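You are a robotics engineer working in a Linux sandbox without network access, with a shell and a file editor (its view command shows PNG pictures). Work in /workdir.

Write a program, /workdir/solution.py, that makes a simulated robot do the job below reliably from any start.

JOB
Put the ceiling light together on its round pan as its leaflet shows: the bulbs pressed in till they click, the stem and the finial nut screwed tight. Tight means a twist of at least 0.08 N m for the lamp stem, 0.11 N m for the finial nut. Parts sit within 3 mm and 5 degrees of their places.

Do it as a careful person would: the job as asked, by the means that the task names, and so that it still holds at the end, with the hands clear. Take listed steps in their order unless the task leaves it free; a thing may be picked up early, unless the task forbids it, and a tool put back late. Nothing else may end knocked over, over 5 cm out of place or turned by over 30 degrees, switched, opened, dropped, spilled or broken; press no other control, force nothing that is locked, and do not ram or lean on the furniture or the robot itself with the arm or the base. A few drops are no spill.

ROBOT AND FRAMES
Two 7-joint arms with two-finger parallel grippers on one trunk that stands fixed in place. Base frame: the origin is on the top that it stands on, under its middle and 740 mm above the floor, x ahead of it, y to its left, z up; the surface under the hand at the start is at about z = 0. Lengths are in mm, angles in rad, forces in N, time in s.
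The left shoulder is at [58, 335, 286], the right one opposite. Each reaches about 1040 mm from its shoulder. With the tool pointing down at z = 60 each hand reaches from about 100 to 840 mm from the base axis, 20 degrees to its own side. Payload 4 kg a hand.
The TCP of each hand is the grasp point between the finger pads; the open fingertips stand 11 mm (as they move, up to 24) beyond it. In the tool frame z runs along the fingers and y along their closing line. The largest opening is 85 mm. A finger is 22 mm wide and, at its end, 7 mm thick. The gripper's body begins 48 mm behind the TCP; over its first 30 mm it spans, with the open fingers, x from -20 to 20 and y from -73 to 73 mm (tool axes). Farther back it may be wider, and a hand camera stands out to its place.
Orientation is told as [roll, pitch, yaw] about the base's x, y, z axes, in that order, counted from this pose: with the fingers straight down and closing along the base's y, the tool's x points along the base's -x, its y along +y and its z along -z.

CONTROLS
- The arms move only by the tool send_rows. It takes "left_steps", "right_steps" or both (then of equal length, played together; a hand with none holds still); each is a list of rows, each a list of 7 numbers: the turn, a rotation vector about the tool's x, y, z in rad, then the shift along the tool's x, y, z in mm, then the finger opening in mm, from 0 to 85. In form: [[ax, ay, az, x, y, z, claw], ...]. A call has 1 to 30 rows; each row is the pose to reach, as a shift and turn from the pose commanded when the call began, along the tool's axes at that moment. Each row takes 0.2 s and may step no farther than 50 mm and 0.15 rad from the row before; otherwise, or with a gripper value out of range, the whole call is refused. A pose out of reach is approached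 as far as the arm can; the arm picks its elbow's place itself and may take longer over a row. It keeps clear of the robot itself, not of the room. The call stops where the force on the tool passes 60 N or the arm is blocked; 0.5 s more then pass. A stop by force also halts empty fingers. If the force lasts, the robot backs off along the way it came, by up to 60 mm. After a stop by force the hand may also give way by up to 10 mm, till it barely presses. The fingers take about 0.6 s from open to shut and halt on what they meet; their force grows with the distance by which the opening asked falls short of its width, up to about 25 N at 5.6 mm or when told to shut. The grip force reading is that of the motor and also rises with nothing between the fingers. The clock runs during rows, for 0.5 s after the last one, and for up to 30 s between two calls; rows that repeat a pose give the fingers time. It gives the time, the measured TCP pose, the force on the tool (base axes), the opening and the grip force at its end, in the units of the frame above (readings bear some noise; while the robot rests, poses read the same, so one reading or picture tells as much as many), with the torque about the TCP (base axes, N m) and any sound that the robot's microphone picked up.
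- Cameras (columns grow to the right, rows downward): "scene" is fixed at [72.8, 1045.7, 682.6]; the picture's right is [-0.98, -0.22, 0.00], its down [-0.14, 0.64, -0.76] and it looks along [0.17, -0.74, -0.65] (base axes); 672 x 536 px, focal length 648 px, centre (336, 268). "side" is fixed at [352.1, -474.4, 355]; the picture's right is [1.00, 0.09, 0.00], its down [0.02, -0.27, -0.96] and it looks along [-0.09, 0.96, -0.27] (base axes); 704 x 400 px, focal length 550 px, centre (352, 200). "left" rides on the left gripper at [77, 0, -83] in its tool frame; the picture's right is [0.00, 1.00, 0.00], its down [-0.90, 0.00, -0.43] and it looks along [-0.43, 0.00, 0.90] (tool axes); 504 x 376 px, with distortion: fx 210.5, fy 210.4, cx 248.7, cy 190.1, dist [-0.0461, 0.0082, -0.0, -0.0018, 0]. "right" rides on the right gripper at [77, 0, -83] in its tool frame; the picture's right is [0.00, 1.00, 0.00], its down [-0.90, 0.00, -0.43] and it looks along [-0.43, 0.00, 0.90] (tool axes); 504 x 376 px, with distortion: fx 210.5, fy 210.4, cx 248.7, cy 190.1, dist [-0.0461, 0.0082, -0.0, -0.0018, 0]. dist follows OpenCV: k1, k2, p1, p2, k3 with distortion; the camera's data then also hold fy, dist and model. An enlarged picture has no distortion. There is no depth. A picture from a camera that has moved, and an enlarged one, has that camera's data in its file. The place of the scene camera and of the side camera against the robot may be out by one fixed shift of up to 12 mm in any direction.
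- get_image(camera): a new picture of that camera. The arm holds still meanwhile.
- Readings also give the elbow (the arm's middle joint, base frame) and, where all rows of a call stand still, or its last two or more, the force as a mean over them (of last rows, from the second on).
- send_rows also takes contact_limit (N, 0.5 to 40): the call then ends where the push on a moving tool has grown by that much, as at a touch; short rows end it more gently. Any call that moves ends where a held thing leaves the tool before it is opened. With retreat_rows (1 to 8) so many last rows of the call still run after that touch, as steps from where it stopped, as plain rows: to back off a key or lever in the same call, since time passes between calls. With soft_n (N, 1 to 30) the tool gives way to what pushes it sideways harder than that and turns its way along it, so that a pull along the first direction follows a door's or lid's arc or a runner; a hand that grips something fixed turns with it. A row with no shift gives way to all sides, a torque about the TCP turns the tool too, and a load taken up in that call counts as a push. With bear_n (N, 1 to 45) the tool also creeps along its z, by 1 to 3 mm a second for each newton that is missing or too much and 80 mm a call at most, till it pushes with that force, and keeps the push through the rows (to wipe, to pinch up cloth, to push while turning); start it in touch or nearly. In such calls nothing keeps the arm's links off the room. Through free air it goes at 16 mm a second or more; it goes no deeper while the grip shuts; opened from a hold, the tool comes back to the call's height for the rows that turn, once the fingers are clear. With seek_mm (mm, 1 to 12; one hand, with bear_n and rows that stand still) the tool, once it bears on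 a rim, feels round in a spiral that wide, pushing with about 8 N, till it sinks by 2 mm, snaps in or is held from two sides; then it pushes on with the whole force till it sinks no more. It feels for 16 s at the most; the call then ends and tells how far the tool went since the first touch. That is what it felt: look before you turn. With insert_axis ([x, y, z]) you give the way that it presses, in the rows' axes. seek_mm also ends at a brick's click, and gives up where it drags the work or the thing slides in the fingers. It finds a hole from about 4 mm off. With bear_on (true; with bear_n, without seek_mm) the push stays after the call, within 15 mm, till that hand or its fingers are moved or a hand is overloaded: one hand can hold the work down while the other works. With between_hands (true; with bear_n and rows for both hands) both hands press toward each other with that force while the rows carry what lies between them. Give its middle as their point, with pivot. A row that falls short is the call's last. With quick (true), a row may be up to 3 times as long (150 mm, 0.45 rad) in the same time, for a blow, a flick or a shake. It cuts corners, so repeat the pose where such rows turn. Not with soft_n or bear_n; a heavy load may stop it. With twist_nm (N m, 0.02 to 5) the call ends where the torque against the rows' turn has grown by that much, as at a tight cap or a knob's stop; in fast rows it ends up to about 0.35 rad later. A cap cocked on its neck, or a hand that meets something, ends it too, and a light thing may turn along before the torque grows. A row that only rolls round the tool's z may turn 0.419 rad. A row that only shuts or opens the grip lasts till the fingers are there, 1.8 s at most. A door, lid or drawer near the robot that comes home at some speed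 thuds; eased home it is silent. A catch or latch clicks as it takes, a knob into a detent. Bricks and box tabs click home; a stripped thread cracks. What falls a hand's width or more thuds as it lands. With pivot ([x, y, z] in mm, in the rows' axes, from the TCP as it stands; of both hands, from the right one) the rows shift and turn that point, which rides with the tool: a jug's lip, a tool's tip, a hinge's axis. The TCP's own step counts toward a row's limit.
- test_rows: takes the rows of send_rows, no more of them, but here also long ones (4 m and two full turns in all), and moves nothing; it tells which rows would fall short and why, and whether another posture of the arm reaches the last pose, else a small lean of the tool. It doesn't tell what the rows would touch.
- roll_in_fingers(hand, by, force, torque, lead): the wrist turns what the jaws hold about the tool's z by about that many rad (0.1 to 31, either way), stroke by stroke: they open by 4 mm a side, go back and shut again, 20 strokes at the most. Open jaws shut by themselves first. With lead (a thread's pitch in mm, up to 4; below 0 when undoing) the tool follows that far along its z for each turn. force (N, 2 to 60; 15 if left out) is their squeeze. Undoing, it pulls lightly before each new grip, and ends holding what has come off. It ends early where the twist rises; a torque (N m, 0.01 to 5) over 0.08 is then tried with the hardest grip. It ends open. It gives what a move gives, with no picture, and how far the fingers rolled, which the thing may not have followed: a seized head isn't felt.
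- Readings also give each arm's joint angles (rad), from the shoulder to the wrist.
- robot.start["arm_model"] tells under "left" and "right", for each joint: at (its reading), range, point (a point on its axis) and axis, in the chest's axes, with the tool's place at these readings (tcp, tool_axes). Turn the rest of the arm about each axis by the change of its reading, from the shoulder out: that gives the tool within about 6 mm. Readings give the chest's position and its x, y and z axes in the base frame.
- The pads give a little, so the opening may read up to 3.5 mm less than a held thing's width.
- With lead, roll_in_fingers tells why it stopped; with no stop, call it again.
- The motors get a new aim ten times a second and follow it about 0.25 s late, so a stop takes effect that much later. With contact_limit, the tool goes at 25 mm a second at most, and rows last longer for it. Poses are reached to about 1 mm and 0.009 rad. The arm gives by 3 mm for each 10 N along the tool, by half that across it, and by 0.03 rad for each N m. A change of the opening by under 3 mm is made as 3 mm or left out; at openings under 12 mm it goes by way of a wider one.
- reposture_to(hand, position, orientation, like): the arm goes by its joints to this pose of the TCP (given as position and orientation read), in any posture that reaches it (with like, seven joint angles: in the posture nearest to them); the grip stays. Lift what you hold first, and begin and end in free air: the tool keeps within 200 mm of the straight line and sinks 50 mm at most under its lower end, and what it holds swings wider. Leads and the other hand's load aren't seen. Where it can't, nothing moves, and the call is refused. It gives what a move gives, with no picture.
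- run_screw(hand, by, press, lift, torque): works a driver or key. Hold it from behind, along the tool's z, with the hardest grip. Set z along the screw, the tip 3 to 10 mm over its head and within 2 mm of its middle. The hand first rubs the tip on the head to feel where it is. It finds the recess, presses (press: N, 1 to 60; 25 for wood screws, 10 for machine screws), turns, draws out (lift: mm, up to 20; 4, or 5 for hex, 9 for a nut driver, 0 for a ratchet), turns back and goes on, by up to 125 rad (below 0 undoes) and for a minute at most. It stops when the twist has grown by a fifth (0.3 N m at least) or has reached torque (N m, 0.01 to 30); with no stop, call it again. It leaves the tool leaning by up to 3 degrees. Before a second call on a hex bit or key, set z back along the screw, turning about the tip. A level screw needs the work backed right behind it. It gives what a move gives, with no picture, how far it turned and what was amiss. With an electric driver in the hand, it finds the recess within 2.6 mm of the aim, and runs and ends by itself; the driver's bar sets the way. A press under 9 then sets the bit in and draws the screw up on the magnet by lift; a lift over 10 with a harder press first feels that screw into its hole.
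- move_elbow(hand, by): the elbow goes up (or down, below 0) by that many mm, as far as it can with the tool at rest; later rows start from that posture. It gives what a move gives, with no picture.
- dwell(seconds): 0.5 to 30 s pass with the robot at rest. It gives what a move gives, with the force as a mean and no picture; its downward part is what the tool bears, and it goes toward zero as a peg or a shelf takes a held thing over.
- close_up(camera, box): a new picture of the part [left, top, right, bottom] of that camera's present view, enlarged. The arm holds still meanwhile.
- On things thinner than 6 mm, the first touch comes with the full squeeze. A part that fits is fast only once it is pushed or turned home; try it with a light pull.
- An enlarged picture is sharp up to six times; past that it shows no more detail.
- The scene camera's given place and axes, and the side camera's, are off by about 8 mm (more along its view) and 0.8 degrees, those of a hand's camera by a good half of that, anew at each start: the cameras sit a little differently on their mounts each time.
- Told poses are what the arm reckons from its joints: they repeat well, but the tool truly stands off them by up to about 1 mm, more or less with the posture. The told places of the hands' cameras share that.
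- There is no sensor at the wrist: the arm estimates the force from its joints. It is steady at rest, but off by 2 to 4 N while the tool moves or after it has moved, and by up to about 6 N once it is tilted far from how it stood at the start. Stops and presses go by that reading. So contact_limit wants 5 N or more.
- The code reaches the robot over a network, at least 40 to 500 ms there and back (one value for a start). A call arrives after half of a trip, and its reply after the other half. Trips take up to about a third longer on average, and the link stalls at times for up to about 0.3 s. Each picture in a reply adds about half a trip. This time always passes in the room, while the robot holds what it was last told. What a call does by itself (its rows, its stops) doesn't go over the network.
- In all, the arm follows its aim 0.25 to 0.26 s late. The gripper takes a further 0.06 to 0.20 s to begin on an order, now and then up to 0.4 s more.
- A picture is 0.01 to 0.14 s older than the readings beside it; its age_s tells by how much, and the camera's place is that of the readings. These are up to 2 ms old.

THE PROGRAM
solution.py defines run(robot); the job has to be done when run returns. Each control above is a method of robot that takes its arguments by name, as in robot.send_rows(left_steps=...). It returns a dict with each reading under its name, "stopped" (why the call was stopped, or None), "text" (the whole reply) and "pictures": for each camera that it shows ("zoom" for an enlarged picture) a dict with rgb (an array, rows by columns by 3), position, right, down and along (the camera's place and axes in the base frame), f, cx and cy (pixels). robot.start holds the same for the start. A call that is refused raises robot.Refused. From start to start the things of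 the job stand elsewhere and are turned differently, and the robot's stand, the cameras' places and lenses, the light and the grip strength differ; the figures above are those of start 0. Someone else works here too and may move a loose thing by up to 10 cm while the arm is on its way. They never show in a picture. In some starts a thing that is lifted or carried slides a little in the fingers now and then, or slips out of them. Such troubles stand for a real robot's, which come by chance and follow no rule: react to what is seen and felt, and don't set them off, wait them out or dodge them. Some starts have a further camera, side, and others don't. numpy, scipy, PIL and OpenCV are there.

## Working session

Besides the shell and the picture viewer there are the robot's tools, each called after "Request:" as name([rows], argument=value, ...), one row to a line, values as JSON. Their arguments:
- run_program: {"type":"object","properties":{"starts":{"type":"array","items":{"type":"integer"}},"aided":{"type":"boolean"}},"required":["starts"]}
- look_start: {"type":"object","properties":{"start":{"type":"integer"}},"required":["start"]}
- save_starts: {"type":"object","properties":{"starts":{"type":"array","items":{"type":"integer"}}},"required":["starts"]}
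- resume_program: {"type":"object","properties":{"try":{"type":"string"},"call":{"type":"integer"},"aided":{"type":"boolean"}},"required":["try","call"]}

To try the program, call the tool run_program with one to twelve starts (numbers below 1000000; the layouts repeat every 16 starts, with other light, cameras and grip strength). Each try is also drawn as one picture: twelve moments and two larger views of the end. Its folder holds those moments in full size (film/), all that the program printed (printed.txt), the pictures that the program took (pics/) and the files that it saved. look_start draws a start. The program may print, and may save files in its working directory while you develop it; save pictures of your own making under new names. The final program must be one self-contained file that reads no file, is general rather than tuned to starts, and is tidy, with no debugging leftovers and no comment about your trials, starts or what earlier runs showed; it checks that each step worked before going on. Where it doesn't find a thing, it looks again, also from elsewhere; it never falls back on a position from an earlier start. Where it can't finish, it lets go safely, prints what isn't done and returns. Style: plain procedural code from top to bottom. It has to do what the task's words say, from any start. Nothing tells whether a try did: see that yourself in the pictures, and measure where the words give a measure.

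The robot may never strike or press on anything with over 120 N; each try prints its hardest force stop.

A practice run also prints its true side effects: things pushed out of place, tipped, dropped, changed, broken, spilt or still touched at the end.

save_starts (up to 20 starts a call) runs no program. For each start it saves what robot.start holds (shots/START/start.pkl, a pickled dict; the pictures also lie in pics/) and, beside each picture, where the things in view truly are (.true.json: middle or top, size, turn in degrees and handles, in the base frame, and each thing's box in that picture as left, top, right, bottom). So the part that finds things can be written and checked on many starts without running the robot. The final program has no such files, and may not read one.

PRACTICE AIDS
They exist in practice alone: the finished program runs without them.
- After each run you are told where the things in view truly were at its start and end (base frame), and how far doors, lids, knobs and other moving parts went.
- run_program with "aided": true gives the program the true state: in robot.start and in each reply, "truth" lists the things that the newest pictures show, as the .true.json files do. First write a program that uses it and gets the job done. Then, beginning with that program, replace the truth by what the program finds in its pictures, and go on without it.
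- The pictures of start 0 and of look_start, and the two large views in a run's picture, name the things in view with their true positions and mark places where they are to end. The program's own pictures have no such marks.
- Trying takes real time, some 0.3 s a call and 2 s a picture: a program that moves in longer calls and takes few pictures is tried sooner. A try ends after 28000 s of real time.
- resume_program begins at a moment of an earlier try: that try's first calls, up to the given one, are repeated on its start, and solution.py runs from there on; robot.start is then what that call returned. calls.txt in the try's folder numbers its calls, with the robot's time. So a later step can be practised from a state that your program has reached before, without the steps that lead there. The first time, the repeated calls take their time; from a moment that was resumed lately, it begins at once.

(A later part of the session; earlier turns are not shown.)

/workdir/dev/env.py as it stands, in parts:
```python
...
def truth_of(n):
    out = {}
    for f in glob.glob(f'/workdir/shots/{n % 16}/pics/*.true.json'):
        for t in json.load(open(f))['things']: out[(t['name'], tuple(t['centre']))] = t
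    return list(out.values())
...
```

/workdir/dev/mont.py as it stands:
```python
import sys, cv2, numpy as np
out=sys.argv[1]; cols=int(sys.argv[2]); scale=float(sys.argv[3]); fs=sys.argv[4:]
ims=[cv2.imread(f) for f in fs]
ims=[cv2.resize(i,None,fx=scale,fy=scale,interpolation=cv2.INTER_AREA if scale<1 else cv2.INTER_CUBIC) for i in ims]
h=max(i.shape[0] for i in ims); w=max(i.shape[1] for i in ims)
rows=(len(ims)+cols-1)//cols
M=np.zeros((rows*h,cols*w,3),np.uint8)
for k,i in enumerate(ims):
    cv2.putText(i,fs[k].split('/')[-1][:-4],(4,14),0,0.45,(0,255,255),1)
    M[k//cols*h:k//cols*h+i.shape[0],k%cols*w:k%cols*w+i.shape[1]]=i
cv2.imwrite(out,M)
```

```bash
cd /workdir && cat src/g_world.py src/h_plan.py
```

```text
# ---------------------------------------------------------------- the map of the table

def seen_of(solids, occluders, eye):
    """The edges of the solids (kind, pose) that neither they nor the occluders hide from the eye."""
    edges = np.vstack([placed(pose, PARTS[kind]["outline"](apply(inverse(pose), eye))) for kind, pose in solids])
    for kind, pose in occluders:
        edges = placed(pose, unhidden([placed(inverse(pose), edges)], PARTS[kind]["profile"], apply(inverse(pose), eye)))
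    return edges


def lamp_outline(eye):
    return seen_of([("pan", np.eye(4))] + FITTED, FITTED, eye)


def part_points(kind, pose):
    return apply(pose, surface(PARTS[kind]["profile"], 1.5))


def lamp_points():
    return [part_points(kind, ROOM["pan"] @ seat) for kind, seat in [("pan", np.eye(4))] + FITTED]


def leaflet_points(pose):
    points = grid(np.arange(0, 195, 1.5), steps(212, 1.5), [0.0])
    points[:, 2] = np.minimum(265, 5 + 1.755 * points[:, 0])
    return apply(pose, points)


def trunk_points():
    column = surface([(0, 50), (240, 50)], 1.9)
    return [column + shoulder(hand) * vec(1, 1, 0) for hand in HANDS] + [column]


def raised(heights, solids):
    heights = heights.copy()
    for points in solids:
        np.maximum.at(heights, cells_of(points), points[:, 2])
    return cv2.morphologyEx(heights, cv2.MORPH_CLOSE, np.ones((2, 2)))


def swollen(heights, margin):
    return cv2.dilate(heights, cv2.getStructuringElement(cv2.MORPH_ELLIPSE, [2 * round(margin / CELL) + 1] * 2))


def heights_without(thing=None):
    """The height of what stands on each cell."""
    if "pan" not in ROOM:
        return np.zeros(PLAN, np.float32)
    return raised(ROOM["clutter"], lamp_points() + [part_points(*other.values()) for other in LOOSE if other is not thing])


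def clutter_heights(views, known):
    """Heights of what looks unlike the table from every side and is none of the known solids."""
    for view in views:
        tint, unknown = view["tint"], np.ones(view["colour"].shape[:2], np.uint8)
        for points in known:
            pixels = np.clip(project(view, points[::len(points) // 2000 + 1]), -9999, 9999)
            cv2.fillConvexPoly(unknown, cv2.convexHull(pixels.astype(np.int32)), 0)
        sharp = cv2.morphologyEx(tint[..., 0], cv2.MORPH_GRADIENT, np.ones((3, 3))) > 0.25
        odd = ((norm(tint[..., 1:] * vec(1, 2)) > 0.25) | (tint[..., 0] < -0.85) | sharp).astype(np.uint8)
        odd, unknown = cv2.morphologyEx(odd, cv2.MORPH_CLOSE, np.ones((9, 9))), cv2.erode(unknown, np.ones((11, 11)))
        view["odd"] = np.dstack([odd * unknown, unknown]).astype(np.float32)
    levels, slices = (2, 8, 14, 20, 27, 35, 45, 60, 80, 100), []
    for z in levels[:-1]:
        odd, unknown = mean_plan(views, z, lambda view: on_plan(view, view["odd"], z)).transpose(2, 0, 1)
        slices.append(odd > 0.85 * unknown + 0.02)
    heights, labels = np.zeros(PLAN, np.float32), cv2.connectedComponents(slices[0].astype(np.uint8))[1]
    for solid, top in zip(np.logical_and.accumulate(slices), levels[1:]):
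        narrowed = cv2.erode((slices[0] & ~solid).astype(np.uint8), np.ones((4, 4)))    # a thing ends where it narrows
        heights[solid & ~np.isin(labels, labels[narrowed > 0])] = top
    lightness = mean_plan(views, 0, lambda view: on_plan(view, view["tint"][..., 0], 0))[100:300, :, 0]
    heights[:, np.quantile(lightness, 0.7, axis=0) < -0.5] = 8                          # beyond the table's edge
    return cv2.erode(heights, np.ones((3, 3)))


def best_finds(kind, views, count, allowed):
    """Up to count good finds of that kind that don't overlap."""
    poses = []
    for pose, score in find(kind, views, allowed):
        if score > PARTS[kind]["score"] and all(norm(middle(kind, pose) - middle(kind, other)) > 19 for other in poses):
            poses.append(pose)
    return poses[:count]


def find_pan(views):
    poses = best_finds("pan", views, 1, np.ones(PLAN, bool))
    if not poses:
        raise Trouble("the pan wasn't seen")
    ROOM["pan"] = poses[0]


def map_table(views, wanted):
    """Finds the pan, the wanted parts and whatever else is in the way."""
    find_pan(views)
    fixed, LOOSE[:] = trunk_points() + [leaflet_points(pose) for pose in find_leaflets(views)], []
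    for kind in sorted(set(wanted), key=list(PARTS).index):
        taken = [part_points(*thing.values()) for thing in LOOSE if (kind, thing["kind"]) != ("ring", "bulb")]
        allowed = raised(np.zeros(PLAN, np.float32), fixed + taken + lamp_points()[1:]) < (4 if kind == "ring" else 15)
        LOOSE.extend({"kind": kind, "pose": pose} for pose in best_finds(kind, views, wanted.count(kind), allowed))
    known = fixed + lamp_points() + [part_points(*thing.values()) for thing in LOOSE]
    ROOM["clutter"] = raised(clutter_heights(views, known), fixed)


# ---------------------------------------------------------------- choosing hands, grips and ways

LEANS = (0, 0.12, -0.12, 0.25, -0.25, 0.42, -0.42, 0.62, -0.62)
SCREWED = ("stem", "finial")
LYING = {"bulb": dict(width=21, rest=10.5, anchors=(21, 32, 44, 54)),    # the first anchor leaves room for the other hand
         "finial": dict(width=23, rest=12.6, anchors=(-2, 6)),
         "stem": dict(width=12, rest=9.5, anchors=(46,))}
PLAY = 8    # by how much the fingers are opened wider than a part


def hand_points(width):
    """Points on the gripper, its camera and the wrist, in the tool frame."""
    w, t, points = width / 2, tip_of(width), []
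    for low, high in (((-6, w, t - 3), (6, w + 7, t)), ((-11, w, t - 37), (11, w + 7, t - 3)), ((-8, w, t - 42), (8, w + 13, t - 7)),
                      ((-14, w, t - 56), (14, w + 31, t - 42)), ((-20, 0, -100), (20, 70, -52)), ((-38, 0, -200), (38, 38, -100)),
                      ((-57, 0, -122), (-32, 15, -84)), ((62, 0, -116), (98, 15, -84)), ((35, 0, -175), (78, 48, -135)),
                      ((-50, 0, -360), (50, 50, -200))):
        counts = (vec(*high) - low) / (7 + (t - high[2]) / 8)
        points.append(grid(*[np.linspace(a, b, int(count) + 2) for a, b, count in zip(low, high, counts)]))
    points = np.vstack(points)
    return np.vstack([points, points * vec(1, -1, 1)])


def overlap(heights, poses, points, margins=0):
    """For each pose, how deep the points (lowered by their margins) reach into the heights."""
    spots = points @ poses[:, :3, :3].transpose(0, 2, 1) + poses[:, None, :3, 3]
    return (heights[cells_of(spots)] + margins - spots[..., 2]).max(1)


def strain(hand, poses, rise=45):
    """The cost of each pose for the arm, with a straight way down to it from that much higher."""
    least = np.minimum(ease(hand, poses), ease(hand, shifted(poses, rise * EZ)))
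    return np.where(least >= 0, 1.5 * (1 - least) ** 2, np.inf) + 0.05 * abs(lean_and_twist(hand, poses)[1])


def cost(hand, poses, widths, heights, rise=45):
    """The cost of each pose for the arm and for the room that the opened hand has there."""
    flat, widths = poses.reshape(-1, 4, 4), np.broadcast_to(widths, poses.shape[:-2]).ravel()
    total, tight, loose = strain(hand, flat, rise), swollen(heights, 2), swollen(heights, 8)
    for width in np.unique(widths):
        points = hand_points(width + PLAY)
        margins = np.clip(-points[:, 2] / 5, 0, 14)
        for some in np.array_split(np.flatnonzero(np.isfinite(total) & (widths == width)), len(total) // 2000 + 1):
            deep, near = overlap(tight, flat[some], points, margins / 3), overlap(loose, flat[some], points, margins)
            total[some] += np.where(deep > 0, 8 + deep / 2, 0) + np.clip(near / 10, 0, 1.2)
    return total.reshape(poses.shape[:-2])


def is_lying(pose):
    return abs(pose[2, 2]) < 0.6


def levelled(pose):
    """The pose; if the part lies, rolled so that its x is level."""
    return rolled(pose, np.arctan2(-pose[2, 0], pose[2, 1])) if is_lying(pose) else pose


def upright_grips(kind):
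    """Tool poses in the part's frame for a grip along its axis, what each costs, and the width gripped."""
    grips, part = [], PARTS[kind]
    for lean, side in grid(LEANS[:1 if kind in SCREWED else None], all_round(24)):
        x = np.clip(18 * lean, -7, 7)
        tips = pointing_down((part["floor"] + (11 - abs(x)) * abs(np.sin(lean))) * EZ, side, lean)
        grips.append((tips @ frame(-vec(x, 0, tip_of(part["width"]))), 2.5 * abs(lean), part["width"]))
    return map(np.array, zip(*grips))


def lying_grips(kind):
    """The same for a lying part, across it or end to end; the first grip is the one for handing it over."""
    grips, part, length = [], LYING[kind], length_of(kind)
    holds = [(anchor, side, part["width"], 0) for anchor in part["anchors"] for side in (np.pi, 0)]
    holds += [(length / 2, side, length, 1) for side in (np.pi / 2, -np.pi / 2) if length < 70]
    for anchor, side, width, extra in holds:
        for lean in LEANS:
            tips = pointing_down(vec(anchor, 0, 1.7 - part["rest"] + 9 * abs(np.sin(lean))), side, lean)
            grips.append((inverse(lying(np.zeros(3), 0)) @ backed(tips, tip_of(width)), extra + 2.5 * abs(lean), width))
    return map(np.array, zip(*grips))


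def seats(kind):
    """The poses in the pan's frame where the part may go."""
    z = SEATS[kind]["z"] * EZ
    if kind == "bulb":
        free = [socket for socket in SOCKETS if all(norm(socket[:2] - seat[:2, 3]) > 9 for _, seat in FITTED)]
        return np.array([standing(socket + z, yaw) for socket in free for yaw in all_round(2)])
    return np.array([standing(z, yaw) for yaw in all_round(1 if kind == "reflector" else 24)])


def seat_costs(hand, kind, grips, heights):
    """For each seat and each grip, the cost of putting the part there."""
    rise = SEATS[kind]["rise"]
    return cost(hand, ROOM["pan"] @ seats(kind)[:, None] @ grips, PARTS[kind]["width"], heights, rise)


def free_spots(kind, pose, heights):
    """Poses in which the part can be put down on bare table."""
    room = cv2.distanceTransform((heights < 1).astype(np.uint8), cv2.DIST_L2, 5) * CELL
    places = grid(np.arange(180.0, 480, 10), steps(420, 10), [0])
    spare = room[cells_of(places)] - max(radius_of(kind), length_of(kind) / 2 * is_lying(pose))
    best = [np.argmax(np.where(abs(places[:, 1] - y) < 50, np.minimum(spare, 45) - abs(places[:, 0] - 330) / 20, -99))
            for y in steps(400, 100)]
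    places = [places[k] for k in best if spare[k] > 12]
    if is_lying(pose):
        return [backed(lying(place + LYING[kind]["rest"] * EZ, a), length_of(kind) / 2) for place in places for a in all_round(12)]
    return [standing(place, a) for place in places + [pose[:3, 3]] * int(pose[2, 3] < 3) for a in all_round(12)]


def plan(thing):
    """The cost, hand, grip and width for taking the part, and the spot to put it first if it can't be fitted from there."""
    kind, pose, heights = thing["kind"], thing["pose"], heights_without(thing)
    grips, extra, widths = upright_grips(kind)
    onward = np.array([seat_costs(hand, kind, grips, heights).min(0) + extra for hand in HANDS])
    if is_lying(pose):
        (grips, extra, widths), pose = lying_grips(kind), levelled(pose)
        onward = np.where(np.arange(len(grips)) == 0, onward.min(1)[::-1, None], np.inf)
    here = np.array([cost(hand, pose @ grips, widths, heights) for hand in HANDS])
    total, spots = [here + onward], []
    if total[0].min() > 2:
        spots = free_spots(kind, pose, heights)
    if spots:
        there = np.array([cost(hand, np.array(spots)[:, None] @ grips, widths, heights) for hand in HANDS]).transpose(1, 0, 2)
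        total += list(2.5 + here + extra + there + (there + onward).min((1, 2), keepdims=True))
    way, hand, grip = np.unravel_index(np.argmin(total), np.shape(total))
    return np.min(total), HANDS[hand], grips[grip], widths[grip], ([None] + spots)[way]
```

```bash
cd /workdir && cat src/i_steps.py src/j_run.py exp/trace.py dev/env.py dev/ed.py
```

```text
# ---------------------------------------------------------------- getting about

def lift_needed(hand, poses, heights):
    """For each pose, how much higher the hand and its load must be to pass well clear of the heights."""
    points = hand_points(CLAW[hand])
    if hand in LOAD:
        points = np.vstack([points, apply(LOAD[hand]["pose"], surface(PARTS[LOAD[hand]["kind"]]["profile"], 12))])
    return np.maximum(overlap(swollen(heights, 24), poses, points) + 25, 0)


def travel(robot, hand, goal):
    """Up, across and down to the goal, high enough to clear all that stands on the way."""
    start = AIM[hand]
    way = np.array([at_height(pose, 0) for pose in [start] + across(hand, start, goal)])
    z = max(start[2, 3], goal[2, 3], min(lift_needed(hand, way, np.maximum(heights_without(), 100)).max(), 330))
    way = straight(start, at_height(start, z)) + [at_height(pose, z) for pose in way[1:]]
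    move(robot, hand, *[within_reach(hand, pose) for pose in way])
    if abs(NOW[hand + "_joint angles"][2]) > 1.0:
        move(robot, hand, within_reach(hand, at_height(goal, max(z, 300))))
        unwind(robot, hand)
    move(robot, hand, *[within_reach(hand, pose) for pose in straight(AIM[hand], goal)])


def park(robot, hand):
    rest = pointing_down(vec(260, 700 * SIDE[hand], 330), 0.9 * SIDE[hand])
    if norm(AIM[hand][:3, 3] - rest[:3, 3]) > 20:
        travel(robot, hand, rest)


def aim_at(view, pose):
    """The pose to command so that the tool, which stood as the view tells, comes to the given pose."""
    return pose @ inverse(view["tool"]) @ AIM[view["hand"]]


def calibrate(robot, hand):
    for x, y in ((440, 200), (380, 330), (400, 50), (330, 480)):
        travel(robot, hand, pointing_down(vec(x, y * SIDE[hand], 270), 0.0, -0.55))
        if measure_mount(hand, gripper_pictures(robot, hand)):
            return park(robot, hand)
    raise Trouble(f"the {hand} camera couldn't make out its own fingers")


def survey(robot, shift):
    """Pictures of the whole table, taken by the empty hands."""
    views, hands = [], [hand for hand in HANDS if hand not in LOAD]
    for hand in HANDS:
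        park(robot, hand)
    for hand in hands:
        ys = [680, 450, 225, 0, -225][:5 if len(hands) == 1 else 4 if hand == "left" else 3]
        for x, y in [(230, y) for y in ys] + [(480, y) for y in ys[::-1]]:
            travel(robot, hand, pointing_down(vec(x, y * SIDE[hand], 300) + shift, 0.0))
            views += [picture_of(robot, hand, box) for box in ((0, 0, 292, 218), (212, 0, 504, 218))]
        park(robot, hand)
    add_tints(views)
    return views


# ---------------------------------------------------------------- close looks

def look_at(robot, hand, kind, pose):
    if kind == "dome":
        return look(robot, hand, apply(pose, length_of(kind) * EZ), 70)
    return look(robot, hand, middle(kind, pose), 20 + 1.2 * max(2 * radius_of(kind), length_of(kind) * (kind != "stem" or 0.7)))


def turned_about(pose, about, spin):
    return about @ frame(np.zeros(3), turn(spin)) @ inverse(about) @ pose


def glass_shows(view, pose):
    """How much yellower the picture is at a bulb's glass than at its cap."""
    cap, glass = np.log(sample(view["colour"], project(view, apply(pose, np.outer((17, 42), EZ)))) + 4) @ vec(0, 1, -1)
    return glass - cap


def sight_part(robot, hand, kind, pose):
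    """The pose of a part that rests near the given one, from a close look, and the view."""
    view, outline_of, about = look_at(robot, hand, kind, pose), PARTS[kind]["outline"], frame(middle(kind, pose))
    wide, narrow, found = grid(steps(8, 0.8), steps(8, 0.8), [0]), grid(steps(4, 0.8), steps(4, 0.8), [0]), []
    if is_lying(pose):
        for end in (0, np.pi):
            start, _ = search_part([view], outline_of, [turned_about(pose, about, EZ * (end + a)) for a in steps(0.2, 0.05)], wide, 3.0)
            found.append(search_part([view], outline_of, [rolled(start, a) for a in all_round(24)[:12]], narrow, 3.0))
        pose = max(found, key=lambda item: item[1] + (kind == "bulb") * glass_shows(view, item[0]))[0]
        about, shift, spin = levelled(pose) @ frame(length_of(kind) / 2 * EZ), (2, 1.5, 2), (0.03, 0.05, 0.1)
    else:
        pose, _ = search_part([view], outline_of, [rolled(pose, a) for a in steps(0.1 * (kind == "reflector"), 0.025)], wide, 3.0)
        about, shift, spin = frame(middle(kind, pose)), (2, 2, 1.5), (0.004, 0.004, 0.03)
    pose, share = fit_part([view], outline_of, pose, about, shift, spin)
    if share < 0.3:
        raise Trouble(f"the {kind} isn't where it was")
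    return pose, view


def sight_load(robot, hand, viewer=None, rolls=(0,)):
    """Measures where the held part sits in the fingers; returns the view."""
    load, tool = LOAD[hand], told(hand)
    view = look_at(robot, viewer or hand, load["kind"], tool @ load["pose"])
    tool = tool if viewer else view["tool"]
    pose, outline_of = tool @ load["pose"], PARTS[load["kind"]]["outline"]
    along = unit(np.cross(np.cross(tool[:3, 1], pose[:3, 2]), tool[:3, 1]))
    pads = frame(apply(tool, 12 * EZ), np.array([np.cross(tool[:3, 1], along), tool[:3, 1], along]).T)
    starts = [turned_about(rolled(pose, roll), pads, a * EY) for roll in rolls for a in steps(0.16, 0.04)]
    shifts = grid(steps(6, 0.75), steps(3 * bool(viewer), 0.75), steps(6, 0.75)) @ pads[:3, :3].T
    slid, _ = search_part([view], outline_of, starts, shifts, 3.0)
    spread = (1.5, 1.5 if viewer else 0.3, 1.5), (0.004, 0.02, 0.05)
    fits = [fit_part([view], outline_of, start, pads, *spread) for start in (pose, slid)]
    pose, share = fits[int(fits[1][1] > fits[0][1] + 0.04)]
    if share < 0.25:
        raise Trouble(f"the {load['kind']} can't be made out in the {hand} hand")
    load["pose"] = inverse(tool) @ pose
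    return view


def sight_lamp(robot, hand, spot):
    """Measures the pan's pose, most exactly about the spot (in the pan's frame)."""
    pan, solids = ROOM["pan"], [("pan", np.eye(4))] + FITTED
    hiding = FITTED + [(LOAD[hand]["kind"], inverse(pan) @ told(hand) @ LOAD[hand]["pose"])] if hand in LOAD else FITTED
    views = [look(robot, hand, apply(pan, 0.6 * spot[2] * EZ), 230), look(robot, hand, apply(pan, spot), 110 - spot[2] / 2)]
    pan, _ = search_part(views[:1], lambda eye: seen_of(solids, hiding, eye), [rolled(pan, a) for a in steps(0.15, 0.025)],
                         grid(steps(10, 1), steps(10, 1), [0]))
    pan, share = fit_part(views[:1], lambda eye: seen_of(solids, hiding, eye), pan, pan, (2, 2, 1), (0.002, 0.002, 0.03), (4, 3, 2))
    if share < 0.3:
        raise Trouble("the lamp isn't where it was")
    solids = [(kind, seat) for kind, seat in solids if kind in ("pan", "stem")]
    ROOM["pan"], _ = fit_part(views, lambda eye: seen_of(solids, hiding, eye), pan, pan, (1, 1, 0.5), (0.002, 0.002, 0.01), (6, 4, 3, 2))


# ---------------------------------------------------------------- taking and putting

def grip(robot, hand, kind, pose, width):
    """Shuts the fingers on the part, whose pose in the tool frame is given."""
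    if not -5 < set_claw(robot, hand, 0) - width < 3:
        set_claw(robot, hand, min(85, width + 2 * PLAY))
        raise Trouble(f"the {hand} hand didn't get hold of the {kind}")
    LOAD[hand] = {"kind": kind, "pose": pose, "width": opening(hand)}


def let_go(robot, hand, away):
    set_claw(robot, hand, min(85, LOAD.pop(hand)["width"] + PLAY + 1))
    move(robot, hand, *[within_reach(hand, pose) for pose in straight(AIM[hand], shifted(AIM[hand], away))])


def pick(robot, kind):
    """Takes up a part of that kind; returns the hand, and the spot to take it to first, if any."""
    for _ in range(3):
        plans = [(plan(thing), thing) for thing in LOOSE if thing["kind"] == kind]
        if not plans:
            raise Trouble(f"no {kind} was seen")
        (total, hand, hold, width, spot), thing = min(plans, key=lambda item: item[0][0])
        if total > 30:
            raise Trouble(f"neither hand can get at the {kind}")
        park(robot, OTHER[hand])
        set_claw(robot, hand, width + PLAY)
        travel(robot, hand, shifted(levelled(thing["pose"]) @ hold, 70 * EZ))
        before = thing["pose"]
        thing["pose"], view = sight_part(robot, hand, kind, before)
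        if norm(thing["pose"][:3, 3] - before[:3, 3]) < 6:
            break
    else:
        raise Trouble(f"the {kind} doesn't keep its place")
    goal = aim_at(view, levelled(thing["pose"]) @ hold)
    move(robot, hand, within_reach(hand, shifted(goal, 65 * EZ)))
    short = feel(robot, hand, goal)
    if short > 4:
        raise Trouble(f"the {hand} hand met something on its way down to the {kind}")
    grip(robot, hand, kind, inverse(shifted(levelled(thing["pose"]) @ hold, short * EZ)) @ thing["pose"], width)
    LOOSE[:] = [other for other in LOOSE if other is not thing]
    move(robot, hand, shifted(AIM[hand], 45 * EZ))
    return hand, spot


def put_down(robot, hand, spot):
    kind, goal = LOAD[hand]["kind"], spot @ inverse(LOAD[hand]["pose"])
    travel(robot, hand, shifted(goal, 20 * EZ))
    feel(robot, hand, shifted(goal, -10 * EZ))
    let_go(robot, hand, 60 * EZ)
    LOOSE.append({"kind": kind, "pose": spot})


def hand_over(robot, giver):
    """Passes a part that was picked up lying to the other hand, which takes it along its axis."""
    taker, kind = OTHER[giver], LOAD[giver]["kind"]
    travel(robot, giver, pointing_down(vec(380, 0, 240), SIDE[giver] * np.pi / 2, np.pi / 4))
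    tool = sight_load(robot, giver, rolls=all_round(48)[:24 if kind == "bulb" else 1])["tool"]
    held, (grips, extra, widths) = tool @ LOAD[giver]["pose"], upright_grips(kind)
    grips = shifted(grips, max(0, apply(inverse(held), apply(tool, 14 * EZ))[2] + 13 - PARTS[kind]["floor"]) * EZ)
    body = hand_points(widths[0] + 14)
    gaps = cKDTree(apply(tool, hand_points(widths[0]))).query([apply(pose, body[body[:, 2] < -10]) for pose in held @ grips])[0]
    total = seat_costs(taker, kind, grips, heights_without()).min(0) + extra + np.clip(20 - gaps.min(1), 0, None) / 2
    total += strain(taker, held @ grips, 0) + strain(taker, shifted(held @ grips, 70 * held[:3, 2]), 0)
    hold = grips[np.argmin(total + 0.2 * abs((held @ grips)[:, :3, 1] @ tool[:3, 1]))]
    set_claw(robot, taker, widths[0] + 14)
    travel(robot, taker, shifted(held @ hold, 70 * held[:3, 2]))
    view, outline_of = look_at(robot, taker, kind, held), PARTS[kind]["outline"]
    seen, _ = search_part([view], outline_of, [held], grid(steps(5, 0.5), steps(5, 0.5), [0]) @ view["camera"][:3, :3].T, 3.0)
    seen, share = fit_part([view], outline_of, seen, seen @ frame(length_of(kind) / 2 * EZ), (1, 1, 1), (0.01, 0.01, 0))
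    if share < 0.25:
        raise Trouble(f"the {taker} camera can't make out the {kind}")
    goal = aim_at(view, seen @ hold)
    move(robot, taker, shifted(goal, 35 * held[:3, 2]))
    short = feel(robot, taker, goal)
    if short > 4:
        raise Trouble(f"the hands didn't meet at the {kind}")
    grip(robot, taker, kind, inverse(shifted(hold, short * EZ)), widths[0])
    let_go(robot, giver, -60 * tool[:3, 2])
    sight_load(robot, taker, giver, rolls=steps(0.3 * (kind == "bulb"), 0.1))
    park(robot, giver)
    return taker


def set_on_lamp(robot, hand):
    """Lowers the held part to its seat till it touches; returns the seat and how far above it the part is."""
    load = LOAD[hand]
    kind, way = load["kind"], SEATS[load["kind"]]
    totals = seat_costs(hand, kind, inverse(load["pose"])[None], heights_without())[:, 0]
    seat = seats(kind)[totals.argmin()]

    def tool_at(z):
        return ROOM["pan"] @ at_height(seat, z) @ inverse(load["pose"])

    lookout = tool_at(way["look"])
    if way["aside"]:
        sides = np.array([shifted(lookout, aside * lookout[:3, 1]) for aside in (way["aside"], -way["aside"])])
        lifts = lift_needed(hand, sides, heights_without())
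        sides = np.array([within_reach(hand, shifted(side, lift * EZ)) for side, lift in zip(sides, lifts)])
        lookout = sides[np.argmin(lifts / 50 - ease(hand, sides))]
    travel(robot, hand, lookout)
    sight_lamp(robot, hand, at_height(seat, 140 if way["entry"] > 100 else SOCKET_TOP)[:3, 3])
    if way["aside"]:
        travel(robot, hand, tool_at(way["look"]))
    view = sight_load(robot, hand)
    above, under = aim_at(view, tool_at(way["entry"] + 8)), aim_at(view, tool_at(way["z"] - 6))
    move(robot, hand, within_reach(hand, at_height(above, AIM[hand][2, 3])), above)
    return seat, feel(robot, hand, under) - 6


def press_home(robot, hand):
    for limit in (18, 26):
        if "snap" not in HEARD:
            feel(robot, hand, shifted(AIM[hand], -9 * EZ), limit)
    return "snap" in HEARD


def screw_tight(robot, hand, torque):
    """Screws the part that stands on its thread; tells whether the twist rose to the torque."""
    start = told(hand)
    axis = ROOM["pan"][:3, 3] + AIM[hand][:3, 3] - start[:3, 3]
    del LOAD[hand]
    for _ in range(4):
        reply = take_readings(robot.roll_in_fingers(hand=hand, by=12.0, force=20, torque=torque, lead=1.5))
        AIM[hand], CLAW[hand] = told(hand), opening(hand)
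        if reply["stopped"]:
            return "torque asked" in reply["stopped"]
        move(robot, hand, pointing_down(vec(*axis[:2], AIM[hand][2, 3]), heading(AIM[hand][:3, 0])))
    return False


def fit_load(robot, hand):
    """Puts the held part in its place on the lamp and makes sure of it."""
    kind = LOAD[hand]["kind"]
    HEARD.clear()
    seat, high = set_on_lamp(robot, hand)
    if high > (6 if kind == "ring" else 3.5):
        raise Trouble(f"the {kind} didn't go down into its place")
    if kind == "bulb" and not press_home(robot, hand):
        raise Trouble("the bulb didn't click")
    if kind in SCREWED:
        if not screw_tight(robot, hand, {"stem": 0.15, "finial": 0.18}[kind]):
            raise Trouble(f"the {kind} didn't come tight")
        seat = at_height(seat, {"stem": 16, "finial": 134}[kind])
        move(robot, hand, within_reach(hand, shifted(AIM[hand], 70 * EZ)))
    else:
        let_go(robot, hand, 70 * EZ)
    pose, _ = sight_part(robot, hand, kind, ROOM["pan"] @ seat)
    if norm(pose[:3, 3] - apply(ROOM["pan"], seat[:3, 3])) > 3:
        LOOSE.append({"kind": kind, "pose": pose})
        raise Trouble(f"the {kind} isn't seated")
    FITTED.append((kind, seat))


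def fetch(robot, kind):
    """Gets a part of that kind into the hand that will fit it."""
    for _ in range(4):
        hand, spot = pick(robot, kind)
        if spot is None:
            return hand_over(robot, hand) if abs(LOAD[hand]["pose"][2, 2]) < 0.4 else hand
        put_down(robot, hand, spot)
    raise Trouble(f"the {kind} can't be brought within reach")


# ---------------------------------------------------------------- the job

ORDER = ["reflector", "bulb", "bulb", "bulb", "stem", "dome", "ring", "finial"]


def begin(robot):
    take_readings(robot.start)
    for hand in HANDS:
        picture = robot.start["pictures"][hand]
        AIM[hand], CLAW[hand], MOUNT[hand] = told(hand), 85.0, CAMERA
        LENS[hand] = {"size": vec(*picture["rgb"].shape[1::-1]), "centre": vec(picture["cx"], picture["cy"]), "f": picture["f"]}


def run(robot):
    begin(robot)
    for hand in HANDS:
        park(robot, hand)
    for hand in HANDS:
        calibrate(robot, hand)
    map_table(survey(robot, np.zeros(3)), ORDER)
    for kind in ORDER:
        fit_load(robot, fetch(robot, kind))
    for hand in HANDS:
        park(robot, hand)


# ======== tracing for practice runs
import pickle, time, traceback, copy
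OUT = open('log.txt', 'a', buffering=1); LOG = []; CALLS = [0]; DEPTH = []
def log(*a): print(*a, file=OUT)
def P(pose): return f"{np.round(pose[:3, 3], 1).tolist()} {np.round(np.degrees(rotvec(pose[:3, :3])), 1).tolist()}"
class Spy:
    def __init__(self, robot): self.robot = robot; self.start = robot.start
    def __getattr__(self, name):
        fn = getattr(self.robot, name)
        if not callable(fn): return fn
        def call(**kw):
            CALLS[0] += 1; r = fn(**kw)
            if name != 'close_up':
                h = kw.get('hand') or ('left' if 'left_steps' in kw else 'right')
                extra = {k: v for k, v in r.items() if not k.startswith(('left_', 'right_', 'left joints', 'right joints', 'chest', 'truth', 'pictures', 'text', 'stopped')) and k != 't'}
                opt = {k: v for k, v in kw.items() if k in ('contact_limit', 'bear_n', 'seek_mm')}
                log(f"   #{CALLS[0]} {r['t']} {name[:4]}{opt or ''} {h[0]} {r[h + '_position']} {np.round(r[h + '_orientation'], 2).tolist()} w{r[h + '_width']} F{r[h + '_ft_force']} q3 {r[h + '_joint angles'][2]:.1f} q7 {r[h + '_joint angles'][6]:.1f}", (r['stopped'] or '').replace('; the commanded pose now lies on the row\'s line, as far along as the tool got', '').replace('the force on the tool changed by as much as was asked', 'touch'), extra or '')
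            return r
        return call
_as_view = as_view
def as_view(picture, hand): return dict(_as_view(picture, hand), picture=picture, call=CALLS[0])
_fit_part = fit_part
def fit_part(views, outline_of, pose, *a, **k):
    out, share = _fit_part(views, outline_of, pose, *a, **k)
    if DEPTH and DEPTH[-1] in ('sight_part', 'sight_load', 'sight_lamp', 'hand_over'):
        name = f"f{views[-1]['call']:03d}_{len(LOG):03d}_{DEPTH[-1]}"; v = views[-1]
        im = np.ascontiguousarray(v['picture']['rgb'].copy())
        for u in project(v, seen_outline(outline_of, out, v)[:, :3]):
            if abs(u).max() < 5000: cv2.circle(im, tuple(np.round(u).astype(int)), 1, (255, 0, 0), -1)
        cv2.imwrite(name + '.jpg', im[..., ::-1])
        LOG.append(dict(name=name, pics=[v['picture'] for v in views], hand=v['hand'], mount=MOUNT[v['hand']], start=pose, pose=out, share=share, tools={h: told(h) for h in HANDS}, load=copy.deepcopy(LOAD), fitted=list(FITTED), pan=ROOM['pan']))
        log(f"      fit {name} share {share:.2f} {P(out)} moved {np.round(out[:3, 3] - pose[:3, 3], 1).tolist()}")
    return out, share
def state(): return copy.deepcopy(dict(AIM=AIM, CLAW=CLAW, MOUNT=MOUNT, LENS=LENS, LOAD=LOAD, LOOSE=LOOSE, FITTED=FITTED, ROOM=ROOM))
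STATES = {}
def traced_call(name):
    fn = globals()[name]
    def call(*a, **k):
        words = [x for x in a if isinstance(x, str)]
        if name in ('pick', 'hand_over', 'fit_load', 'put_down', 'recover', 'shift_pan'): log(f"== {name} {words} after call {CALLS[0]}"); STATES[CALLS[0]] = state()
        DEPTH.append(name); t0 = time.process_time()
        try: out = fn(*a, **k)
        except Trouble as e:
            if not getattr(e, 'told', 0): log(f"!! TROUBLE in {name}: {e}"); e.told = 1
            raise
        finally: DEPTH.pop()
        if name == 'plan': log(f"   plan {a[0]['kind']} {P(a[0]['pose'])}: cost {out[0]:.2f} {out[1]} width {out[3]} spot {None if out[4] is None else np.round(out[4][:2, 3])}")
        if name == 'measure_mount': log('   mount', words, out, P(inverse(CAMERA) @ MOUNT[a[0]]))
        if name == 'map_table': log('   MAP pan', P(ROOM['pan']), *[f"\n      {t['kind']} {np.round(middle(*t.values()), 1).tolist()}" for t in LOOSE])
        if name == 'sight_load': log('      rel', P(LOAD[a[1]]['pose']))
        if name == 'set_on_lamp': log(f'   high {out[1]:.1f}')
        if name == 'survey':
            SURVEYS.append([dict(pic=v['picture'], hand=v['hand'], mount=MOUNT[v['hand']]) for v in out])
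        return out
    globals()[name] = call
SURVEYS = []
for _n in ('pick', 'hand_over', 'fit_load', 'put_down', 'plan', 'measure_mount', 'map_table', 'sight_part', 'sight_load', 'sight_lamp', 'set_on_lamp', 'survey', 'recover', 'shift_pan', 'find_pan'):
    if _n in globals(): traced_call(_n)
_run = run
def run(robot):
    try: _run(Spy(robot))
    except Exception: log(traceback.format_exc()); print('CRASH', traceback.format_exc()[-300:])
    finally: pickle.dump(dict(fits=LOG, states=STATES, surveys=SURVEYS), open('log.pkl', 'wb'))
import glob, pickle, json, sys, os
import numpy as np
np.set_printoptions(suppress=True, linewidth=200, precision=2)
for _f in sorted(glob.glob('/workdir/src/*.py')): exec(compile(open(_f).read(), _f, 'exec'))
for _h in HANDS: MOUNT[_h] = CAMERA.copy()
def loadlog(run): return {e['name']: e for e in pickle.load(open(f'/workdir/runs/{run}/log.pkl', 'rb'))}
def V(e, mount=None):
    h = e['hand']; m = e['mount'] if mount is None else mount
    MOUNT[h] = m if m.shape == (4, 4) else CAMERA
    return as_view(e['pic'], h)
def overlay(v, outline=None, k=1, col=(255, 0, 0), im=None, gain=1.0):
    if im is None: im = cv2.resize(np.clip(v['colour'] * gain, 0, 255).astype(np.uint8), None, fx=k, fy=k, interpolation=cv2.INTER_CUBIC)
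    if outline is not None:
        for u in project(v, outline[:, :3]):
            if np.isfinite(u).all() and abs(u).max() < 5000: cv2.circle(im, tuple(np.round((u + .5) * k - .5).astype(int)), 1, col, -1)
    return im
def sheet(ims, cols, name='a', scale=1):
    h = max(i.shape[0] for i in ims); w = max(i.shape[1] for i in ims); M = np.zeros(((len(ims) + cols - 1) // cols * h, cols * w, 3), np.uint8)
    for k, i in enumerate(ims): M[k // cols * h:k // cols * h + i.shape[0], k % cols * w:k % cols * w + i.shape[1]] = i
    cv2.imwrite(f'/workdir/view/{name}.png', cv2.resize(M, None, fx=scale, fy=scale, interpolation=cv2.INTER_AREA)[..., ::-1])
def truth_of(n):
    out = {}
    for f in glob.glob(f'/workdir/shots/{n % 16}/pics/*.true.json'):
        for t in json.load(open(f))['things']: out[(t['name'], tuple(t['centre']))] = t
    return list(out.values())
SURVEY = {n % 16: f'019_start{n}' for n in (16, 17, 18, 20, 21, 23)}
SURVEY.update({n % 16: f'020_start{n}' for n in (19, 22, 24, 25, 26, 27, 28, 29, 30, 31)})
def survey_of(n): return [V(e) for k, e in loadlog(SURVEY[n]).items() if k[0] == 's']
def P(pose): return np.round(pose[:3, 3], 2).tolist(), np.round(np.degrees(rotvec(pose[:3, :3])), 2).tolist()
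def PO(p, r): return frame(vec(*p), turn(np.radians(r)))
def unroll(v, pose, h0, h1, R, k=10, gain=1.0, gamma=1.0):
    """picture in (h, signed silhouette radius) coordinates"""
    eye = apply(inverse(pose), v['camera'][:3, 3]); a = heading(eye)
    hh, rr = np.meshgrid(np.arange(h0, h1, 1 / k), np.arange(-R, R, 1 / k))
    ang = a + np.sign(rr) * np.arccos(np.clip(abs(rr) / norm(eye[:2]), 0, 1))
    pts = np.stack([abs(rr) * np.cos(ang), abs(rr) * np.sin(ang), hh], -1)
    im = np.ascontiguousarray((255 * np.clip(sample(v['colour'], project(v, apply(pose, pts))) * gain / 255, 0, 1) ** gamma).astype(np.uint8))
    for h in range(int(np.ceil(h0 / 5) * 5), int(h1), 5):
        cv2.putText(im, str(h), (int((h - h0) * k) - 6, 12), 0, .35, (255, 255, 0), 1)
        for r in range(-int(R // 5 * 5), int(R), 5): cv2.circle(im, (int((h - h0) * k), int((r + R) * k)), 1, (255, 0, 0), -1)
    return im
def fits_of(run): return {e['name'][:8]: e for e in pickle.load(open(f'/workdir/runs/{run}/log.pkl', 'rb'))['fits']}
def VS(e):
    MOUNT[e['hand']] = e['mount']; return [as_view(p, e['hand']) for p in e['pics']]
def sub(p, *pairs):
    p = '/workdir/' + p; s = open(p).read()
    for a, b in zip(pairs[::2], pairs[1::2]):
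        assert a in s, (p, a); s = s.replace(a, b)
    open(p, 'w').write(s)
def between(p, a, b, new):
    p = '/workdir/' + p; s = open(p).read(); i = s.index(a); j = s.index(b, i) if b else len(s)
    open(p, 'w').write(s[:i] + new + s[j:])
```

```bash
cd /workdir && ls runs | tail -8 && grep -v "^   #" runs/022_start35/log.txt | cut -c1-190 | tail -42
```

```text
020_start30
020_start31
021_start34
021_start40
022_start34
022_start35
022_start40
022_start44
      fit f093_001_sight_lamp share 0.80 [306.1, 9.3, -0.5] [-0.0, -0.0, -90.0] moved [1.9, 0.6, -1.9]
      fit f094_002_sight_lamp share 0.61 [306.1, 9.3, -0.5] [0.0, -0.1, -90.0] moved [-0.0, -0.0, 0.0]
      fit f097_003_sight_load share 0.86 [306.2, 9.3, 98.7] [0.4, 0.2, -89.9] moved [0.1, 0.1, -0.7]
      fit f097_004_sight_load share 0.88 [306.2, 9.3, 98.7] [0.3, 0.2, -89.9] moved [0.1, 0.1, 0.0]
      rel [-0.1, -0.1, 47.6] [-179.9, -0.2, -0.2]
   high 0.8
      fit f102_005_sight_part share 0.82 [306.4, 10.4, 7.8] [0.2, 0.1, -90.5] moved [-0.4, -0.5, 0.4]
== pick ['bulb'] after call 102
   plan bulb [412.2, -366.9, 10.4] [59.0, -81.5, -83.1]: cost 3.20 left width 21.0 spot [ 325. -266.]
   plan bulb [443.5, -84.7, 10.6] [83.7, 37.6, 37.9]: cost 3.60 right width 60.8 spot [154. 155.]
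   plan bulb [367.2, -180.8, 10.0] [4.1, 124.1, 126.6]: cost 1.23 left width 21.0 spot None
      fit f106_006_sight_part share 0.93 [366.1, -182.6, 10.8] [-71.4, -68.9, -73.9] moved [-0.3, -0.1, 0.8]
== hand_over ['left'] after call 110
      fit f114_007_sight_load share 0.68 [380.0, 4.3, 214.7] [35.2, -34.2, 82.8] moved [-0.0, -0.3, 0.2]
      fit f114_008_sight_load share 0.68 [380.0, 4.1, 214.7] [35.1, -34.1, 82.8] moved [-0.0, 2.3, 0.6]
      rel [20.7, -0.0, 15.3] [-126.2, -2.6, 125.8]
      fit f118_009_hand_over share 0.82 [379.4, 3.3, 216.0] [36.1, -33.0, 83.4] moved [0.7, -0.3, 1.0]
      fit f124_010_sight_load share 0.84 [380.1, 5.2, 214.7] [35.4, -33.9, 82.2] moved [0.5, 2.0, -1.3]
      fit f124_011_sight_load share 0.85 [380.1, 5.2, 214.7] [35.4, -33.9, 82.2] moved [-0.1, 1.9, 0.7]
      rel [0.7, -0.4, 60.2] [142.8, -108.5, -1.5]
== fit_load ['right'] after call 126
      fit f129_012_sight_lamp share 0.85 [305.5, 11.4, -0.1] [0.1, -0.0, -90.2] moved [0.5, 0.1, 0.5]
      fit f130_013_sight_lamp share 0.67 [305.2, 11.4, -0.3] [0.1, -0.0, -90.1] moved [-0.3, 0.0, -0.3]
      fit f131_014_sight_load share 0.80 [327.0, -27.3, 60.2] [-1.4, -2.6, 96.5] moved [-0.3, -0.4, -0.7]
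      fit f131_015_sight_load share 0.82 [327.0, -27.3, 60.0] [-1.3, -3.0, 91.8] moved [0.1, -0.2, -3.3]
      rel [0.3, -0.1, 60.9] [135.5, -115.4, -4.3]
   high 7.3
!! TROUBLE in fit_load: the bulb didn't go down into its place
Traceback (most recent call last):
  File "solution.py", line 1327, in run
    try: _run(Spy(robot))
         ~~~~^^^^^^^^^^^^
  File "solution.py", line 1262, in run
    fit_load(robot, fetch(robot, kind))
    ~~~~~~~~^^^^^^^^^^^^^^^^^^^^^^^^^^^
  File "solution.py", line 1308, in call
    try: out = fn(*a, **k)
               ~~^^^^^^^^^
  File "solution.py", line 1214, in fit_load
    raise Trouble(f"the {kind} didn't go down into its place")
<run_path>.Trouble: the bulb didn't go down into its place
```

```bash
cd /workdir && grep -v "^   #" runs/022_start40/log.txt | cut -c1-190 | tail -32; tail -12 runs/022_start40/log.txt | cut -c1-200; ls runs/022_start40; cat runs/022_start40/printed.txt
```

```text
      dome [276.8, 365.7, 59.7] 
      stem [444.8, 40.9, 68.7] 
      bulb [333.4, -241.2, 10.1] 
      bulb [291.0, -79.4, 10.5] 
      bulb [467.3, -254.5, 10.4] 
      finial [449.8, 277.8, 12.4] 
      ring [472.2, 382.6, 4.5]
== pick ['reflector'] after call 79
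   plan reflector [152.2, -167.6, 0.4] [0.0, -0.0, 59.4]: cost 0.45 left width 29 spot None
      fit f086_000_sight_part share 0.96 [151.7, -168.2, -0.6] [-0.0, -0.1, 59.4] moved [0.3, -0.5, -1.0]
== fit_load ['left'] after call 90
      fit f096_001_sight_lamp share 0.88 [262.9, 149.8, -0.4] [0.1, 0.0, -89.5] moved [-0.5, 0.3, -0.8]
      fit f097_002_sight_lamp share 0.70 [262.8, 149.9, -0.4] [0.1, 0.1, -89.5] moved [-0.1, 0.1, 0.0]
      fit f100_003_sight_load share 0.88 [263.2, 149.6, 99.6] [-0.2, 0.0, -90.2] moved [0.3, -0.2, 0.3]
      fit f100_004_sight_load share 0.88 [263.3, 149.6, 99.6] [-0.2, 0.0, -90.2] moved [-0.4, -0.2, -0.4]
      rel [5.4, 0.2, 47.4] [-123.4, -124.3, 7.8]
   high 21.9
!! TROUBLE in fit_load: the reflector didn't go down into its place
Traceback (most recent call last):
  File "solution.py", line 1327, in run
    try: _run(Spy(robot))
         ~~~~^^^^^^^^^^^^
  File "solution.py", line 1262, in run
    fit_load(robot, fetch(robot, kind))
    ~~~~~~~~^^^^^^^^^^^^^^^^^^^^^^^^^^^
  File "solution.py", line 1308, in call
    try: out = fn(*a, **k)
               ~~^^^^^^^^^
  File "solution.py", line 1214, in fit_load
    raise Trouble(f"the {kind} didn't go down into its place")
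<run_path>.Trouble: the reflector didn't go down into its place

    try: _run(Spy(robot))
         ~~~~^^^^^^^^^^^^
  File "solution.py", line 1262, in run
    fit_load(robot, fetch(robot, kind))
    ~~~~~~~~^^^^^^^^^^^^^^^^^^^^^^^^^^^
  File "solution.py", line 1308, in call
    try: out = fn(*a, **k)
               ~~^^^^^^^^^
  File "solution.py", line 1214, in fit_load
    raise Trouble(f"the {kind} didn't go down into its place")
<run_path>.Trouble: the reflector didn't go down into its place

calls.txt
f086_000_sight_part.jpg
f096_001_sight_lamp.jpg
f097_002_sight_lamp.jpg
f100_003_sight_load.jpg
f100_004_sight_load.jpg
film
film.png
log.pkl
log.txt
pics
printed.txt
solution.py
CRASH ~~~~~^^^^^^^^^^^^^^^^^^^^^^^^^^^
  File "solution.py", line 1308, in call
    try: out = fn(*a, **k)
               ~~^^^^^^^^^
  File "solution.py", line 1214, in fit_load
    raise Trouble(f"the {kind} didn't go down into its place")
<run_path>.Trouble: the reflector didn't go down into its place
```

```bash
cd /workdir && grep "^   #" runs/022_start40/log.txt | tail -14 | cut -c1-200; python3 - <<'E'
exec(open('dev/env.py').read())
for t in truth_of(40):
    if 'pan' in t['name'] or 'socket' in t['name'] or 'stud' in t['name']: print(t)
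E
python3 dev/mont.py view/a.png 2 1.0 runs/022_start40/f096* runs/022_start40/f097* runs/022_start40/f100_003*
```

```text
   #85 147.2 send l [151.5, -167.7, 118.3] [0.0, -0.12, -0.54] w37.2 F[-0.2, 0.3, 0.5] q3 0.1 q7 2.2  
   #87 148.3 send l [150.6, -168.1, 113.1] [-0.0, -0.12, -0.53] w37.2 F[-0.9, 0.5, 0.1] q3 0.1 q7 2.2  
   #88 153.2 send{'contact_limit': 6} l [151.1, -167.9, 47.8] [-0.0, -0.12, -0.53] w37.2 F[1.3, 0.8, 0.0] q3 0.1 q7 2.2  
   #89 154.4 send l [151.1, -167.8, 47.8] [-0.01, -0.12, -0.53] w28.8 F[1.2, 0.9, 0.2] q3 0.1 q7 2.2  
   #90 155.1 send l [150.8, -168.4, 93.1] [-0.0, -0.13, -0.53] w28.8 F[-0.3, -0.2, -1.2] q3 0.1 q7 2.2  
   #91 161.9 send l [259.6, -15.4, 184.2] [0.05, -0.08, 2.65] w28.8 F[-0.5, 0.3, -1.0] q3 0.9 q7 -0.0  
   #92 163.2 send l [265.5, 8.9, 183.8] [-0.0, -0.12, -3.14] w28.8 F[0.0, -0.7, -1.2] q3 1.0 q7 -0.4  
   #93 164.4 send l [265.2, 9.9, 300.2] [0.0, -0.12, -3.14] w28.8 F[0.0, 0.0, -0.7] q3 1.1 q7 -0.5  
   #94 168.0 repo l [265.7, 9.7, 300.0] [-0.0, -0.12, -3.13] w28.8 F[-0.4, -0.4, -0.7] q3 0.0 q7 -0.9  
   #95 169.4 send l [265.6, 9.5, 148.3] [-0.0, -0.12, -3.13] w28.8 F[0.4, 1.3, -0.9] q3 -0.0 q7 -0.9  
   #98 171.7 send l [263.5, 150.3, 172.9] [-0.0, -0.12, -3.14] w28.8 F[0.2, -0.9, -0.2] q3 0.0 q7 -0.6  
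   #99 172.4 send l [263.2, 149.5, 147.3] [-0.0, -0.12, -3.14] w28.8 F[0.2, 0.0, -0.7] q3 0.0 q7 -0.6  
   #101 173.9 send l [262.9, 149.9, 85.7] [-0.01, -0.12, -3.12] w28.8 F[-0.3, 0.8, -0.2] q3 0.0 q7 -0.5  
   #102 175.4 send{'contact_limit': 6} l [263.5, 149.5, 77.6] [-0.01, -0.12, -3.12] w28.8 F[-0.3, -0.1, 1.0] q3 0.0 q7 -0.5 stopped in row 5 (left hand): touch 
{'name': 'lamp pan', 'centre': [263.0, 149.0, 15.0], 'size': [200.0, 200.0, 30.0], 'yaw': -89.0, 'tilt': 0, 'foot_top_z': [0.0, 30.0], 'box': [30, -8, 168, 126]}
```

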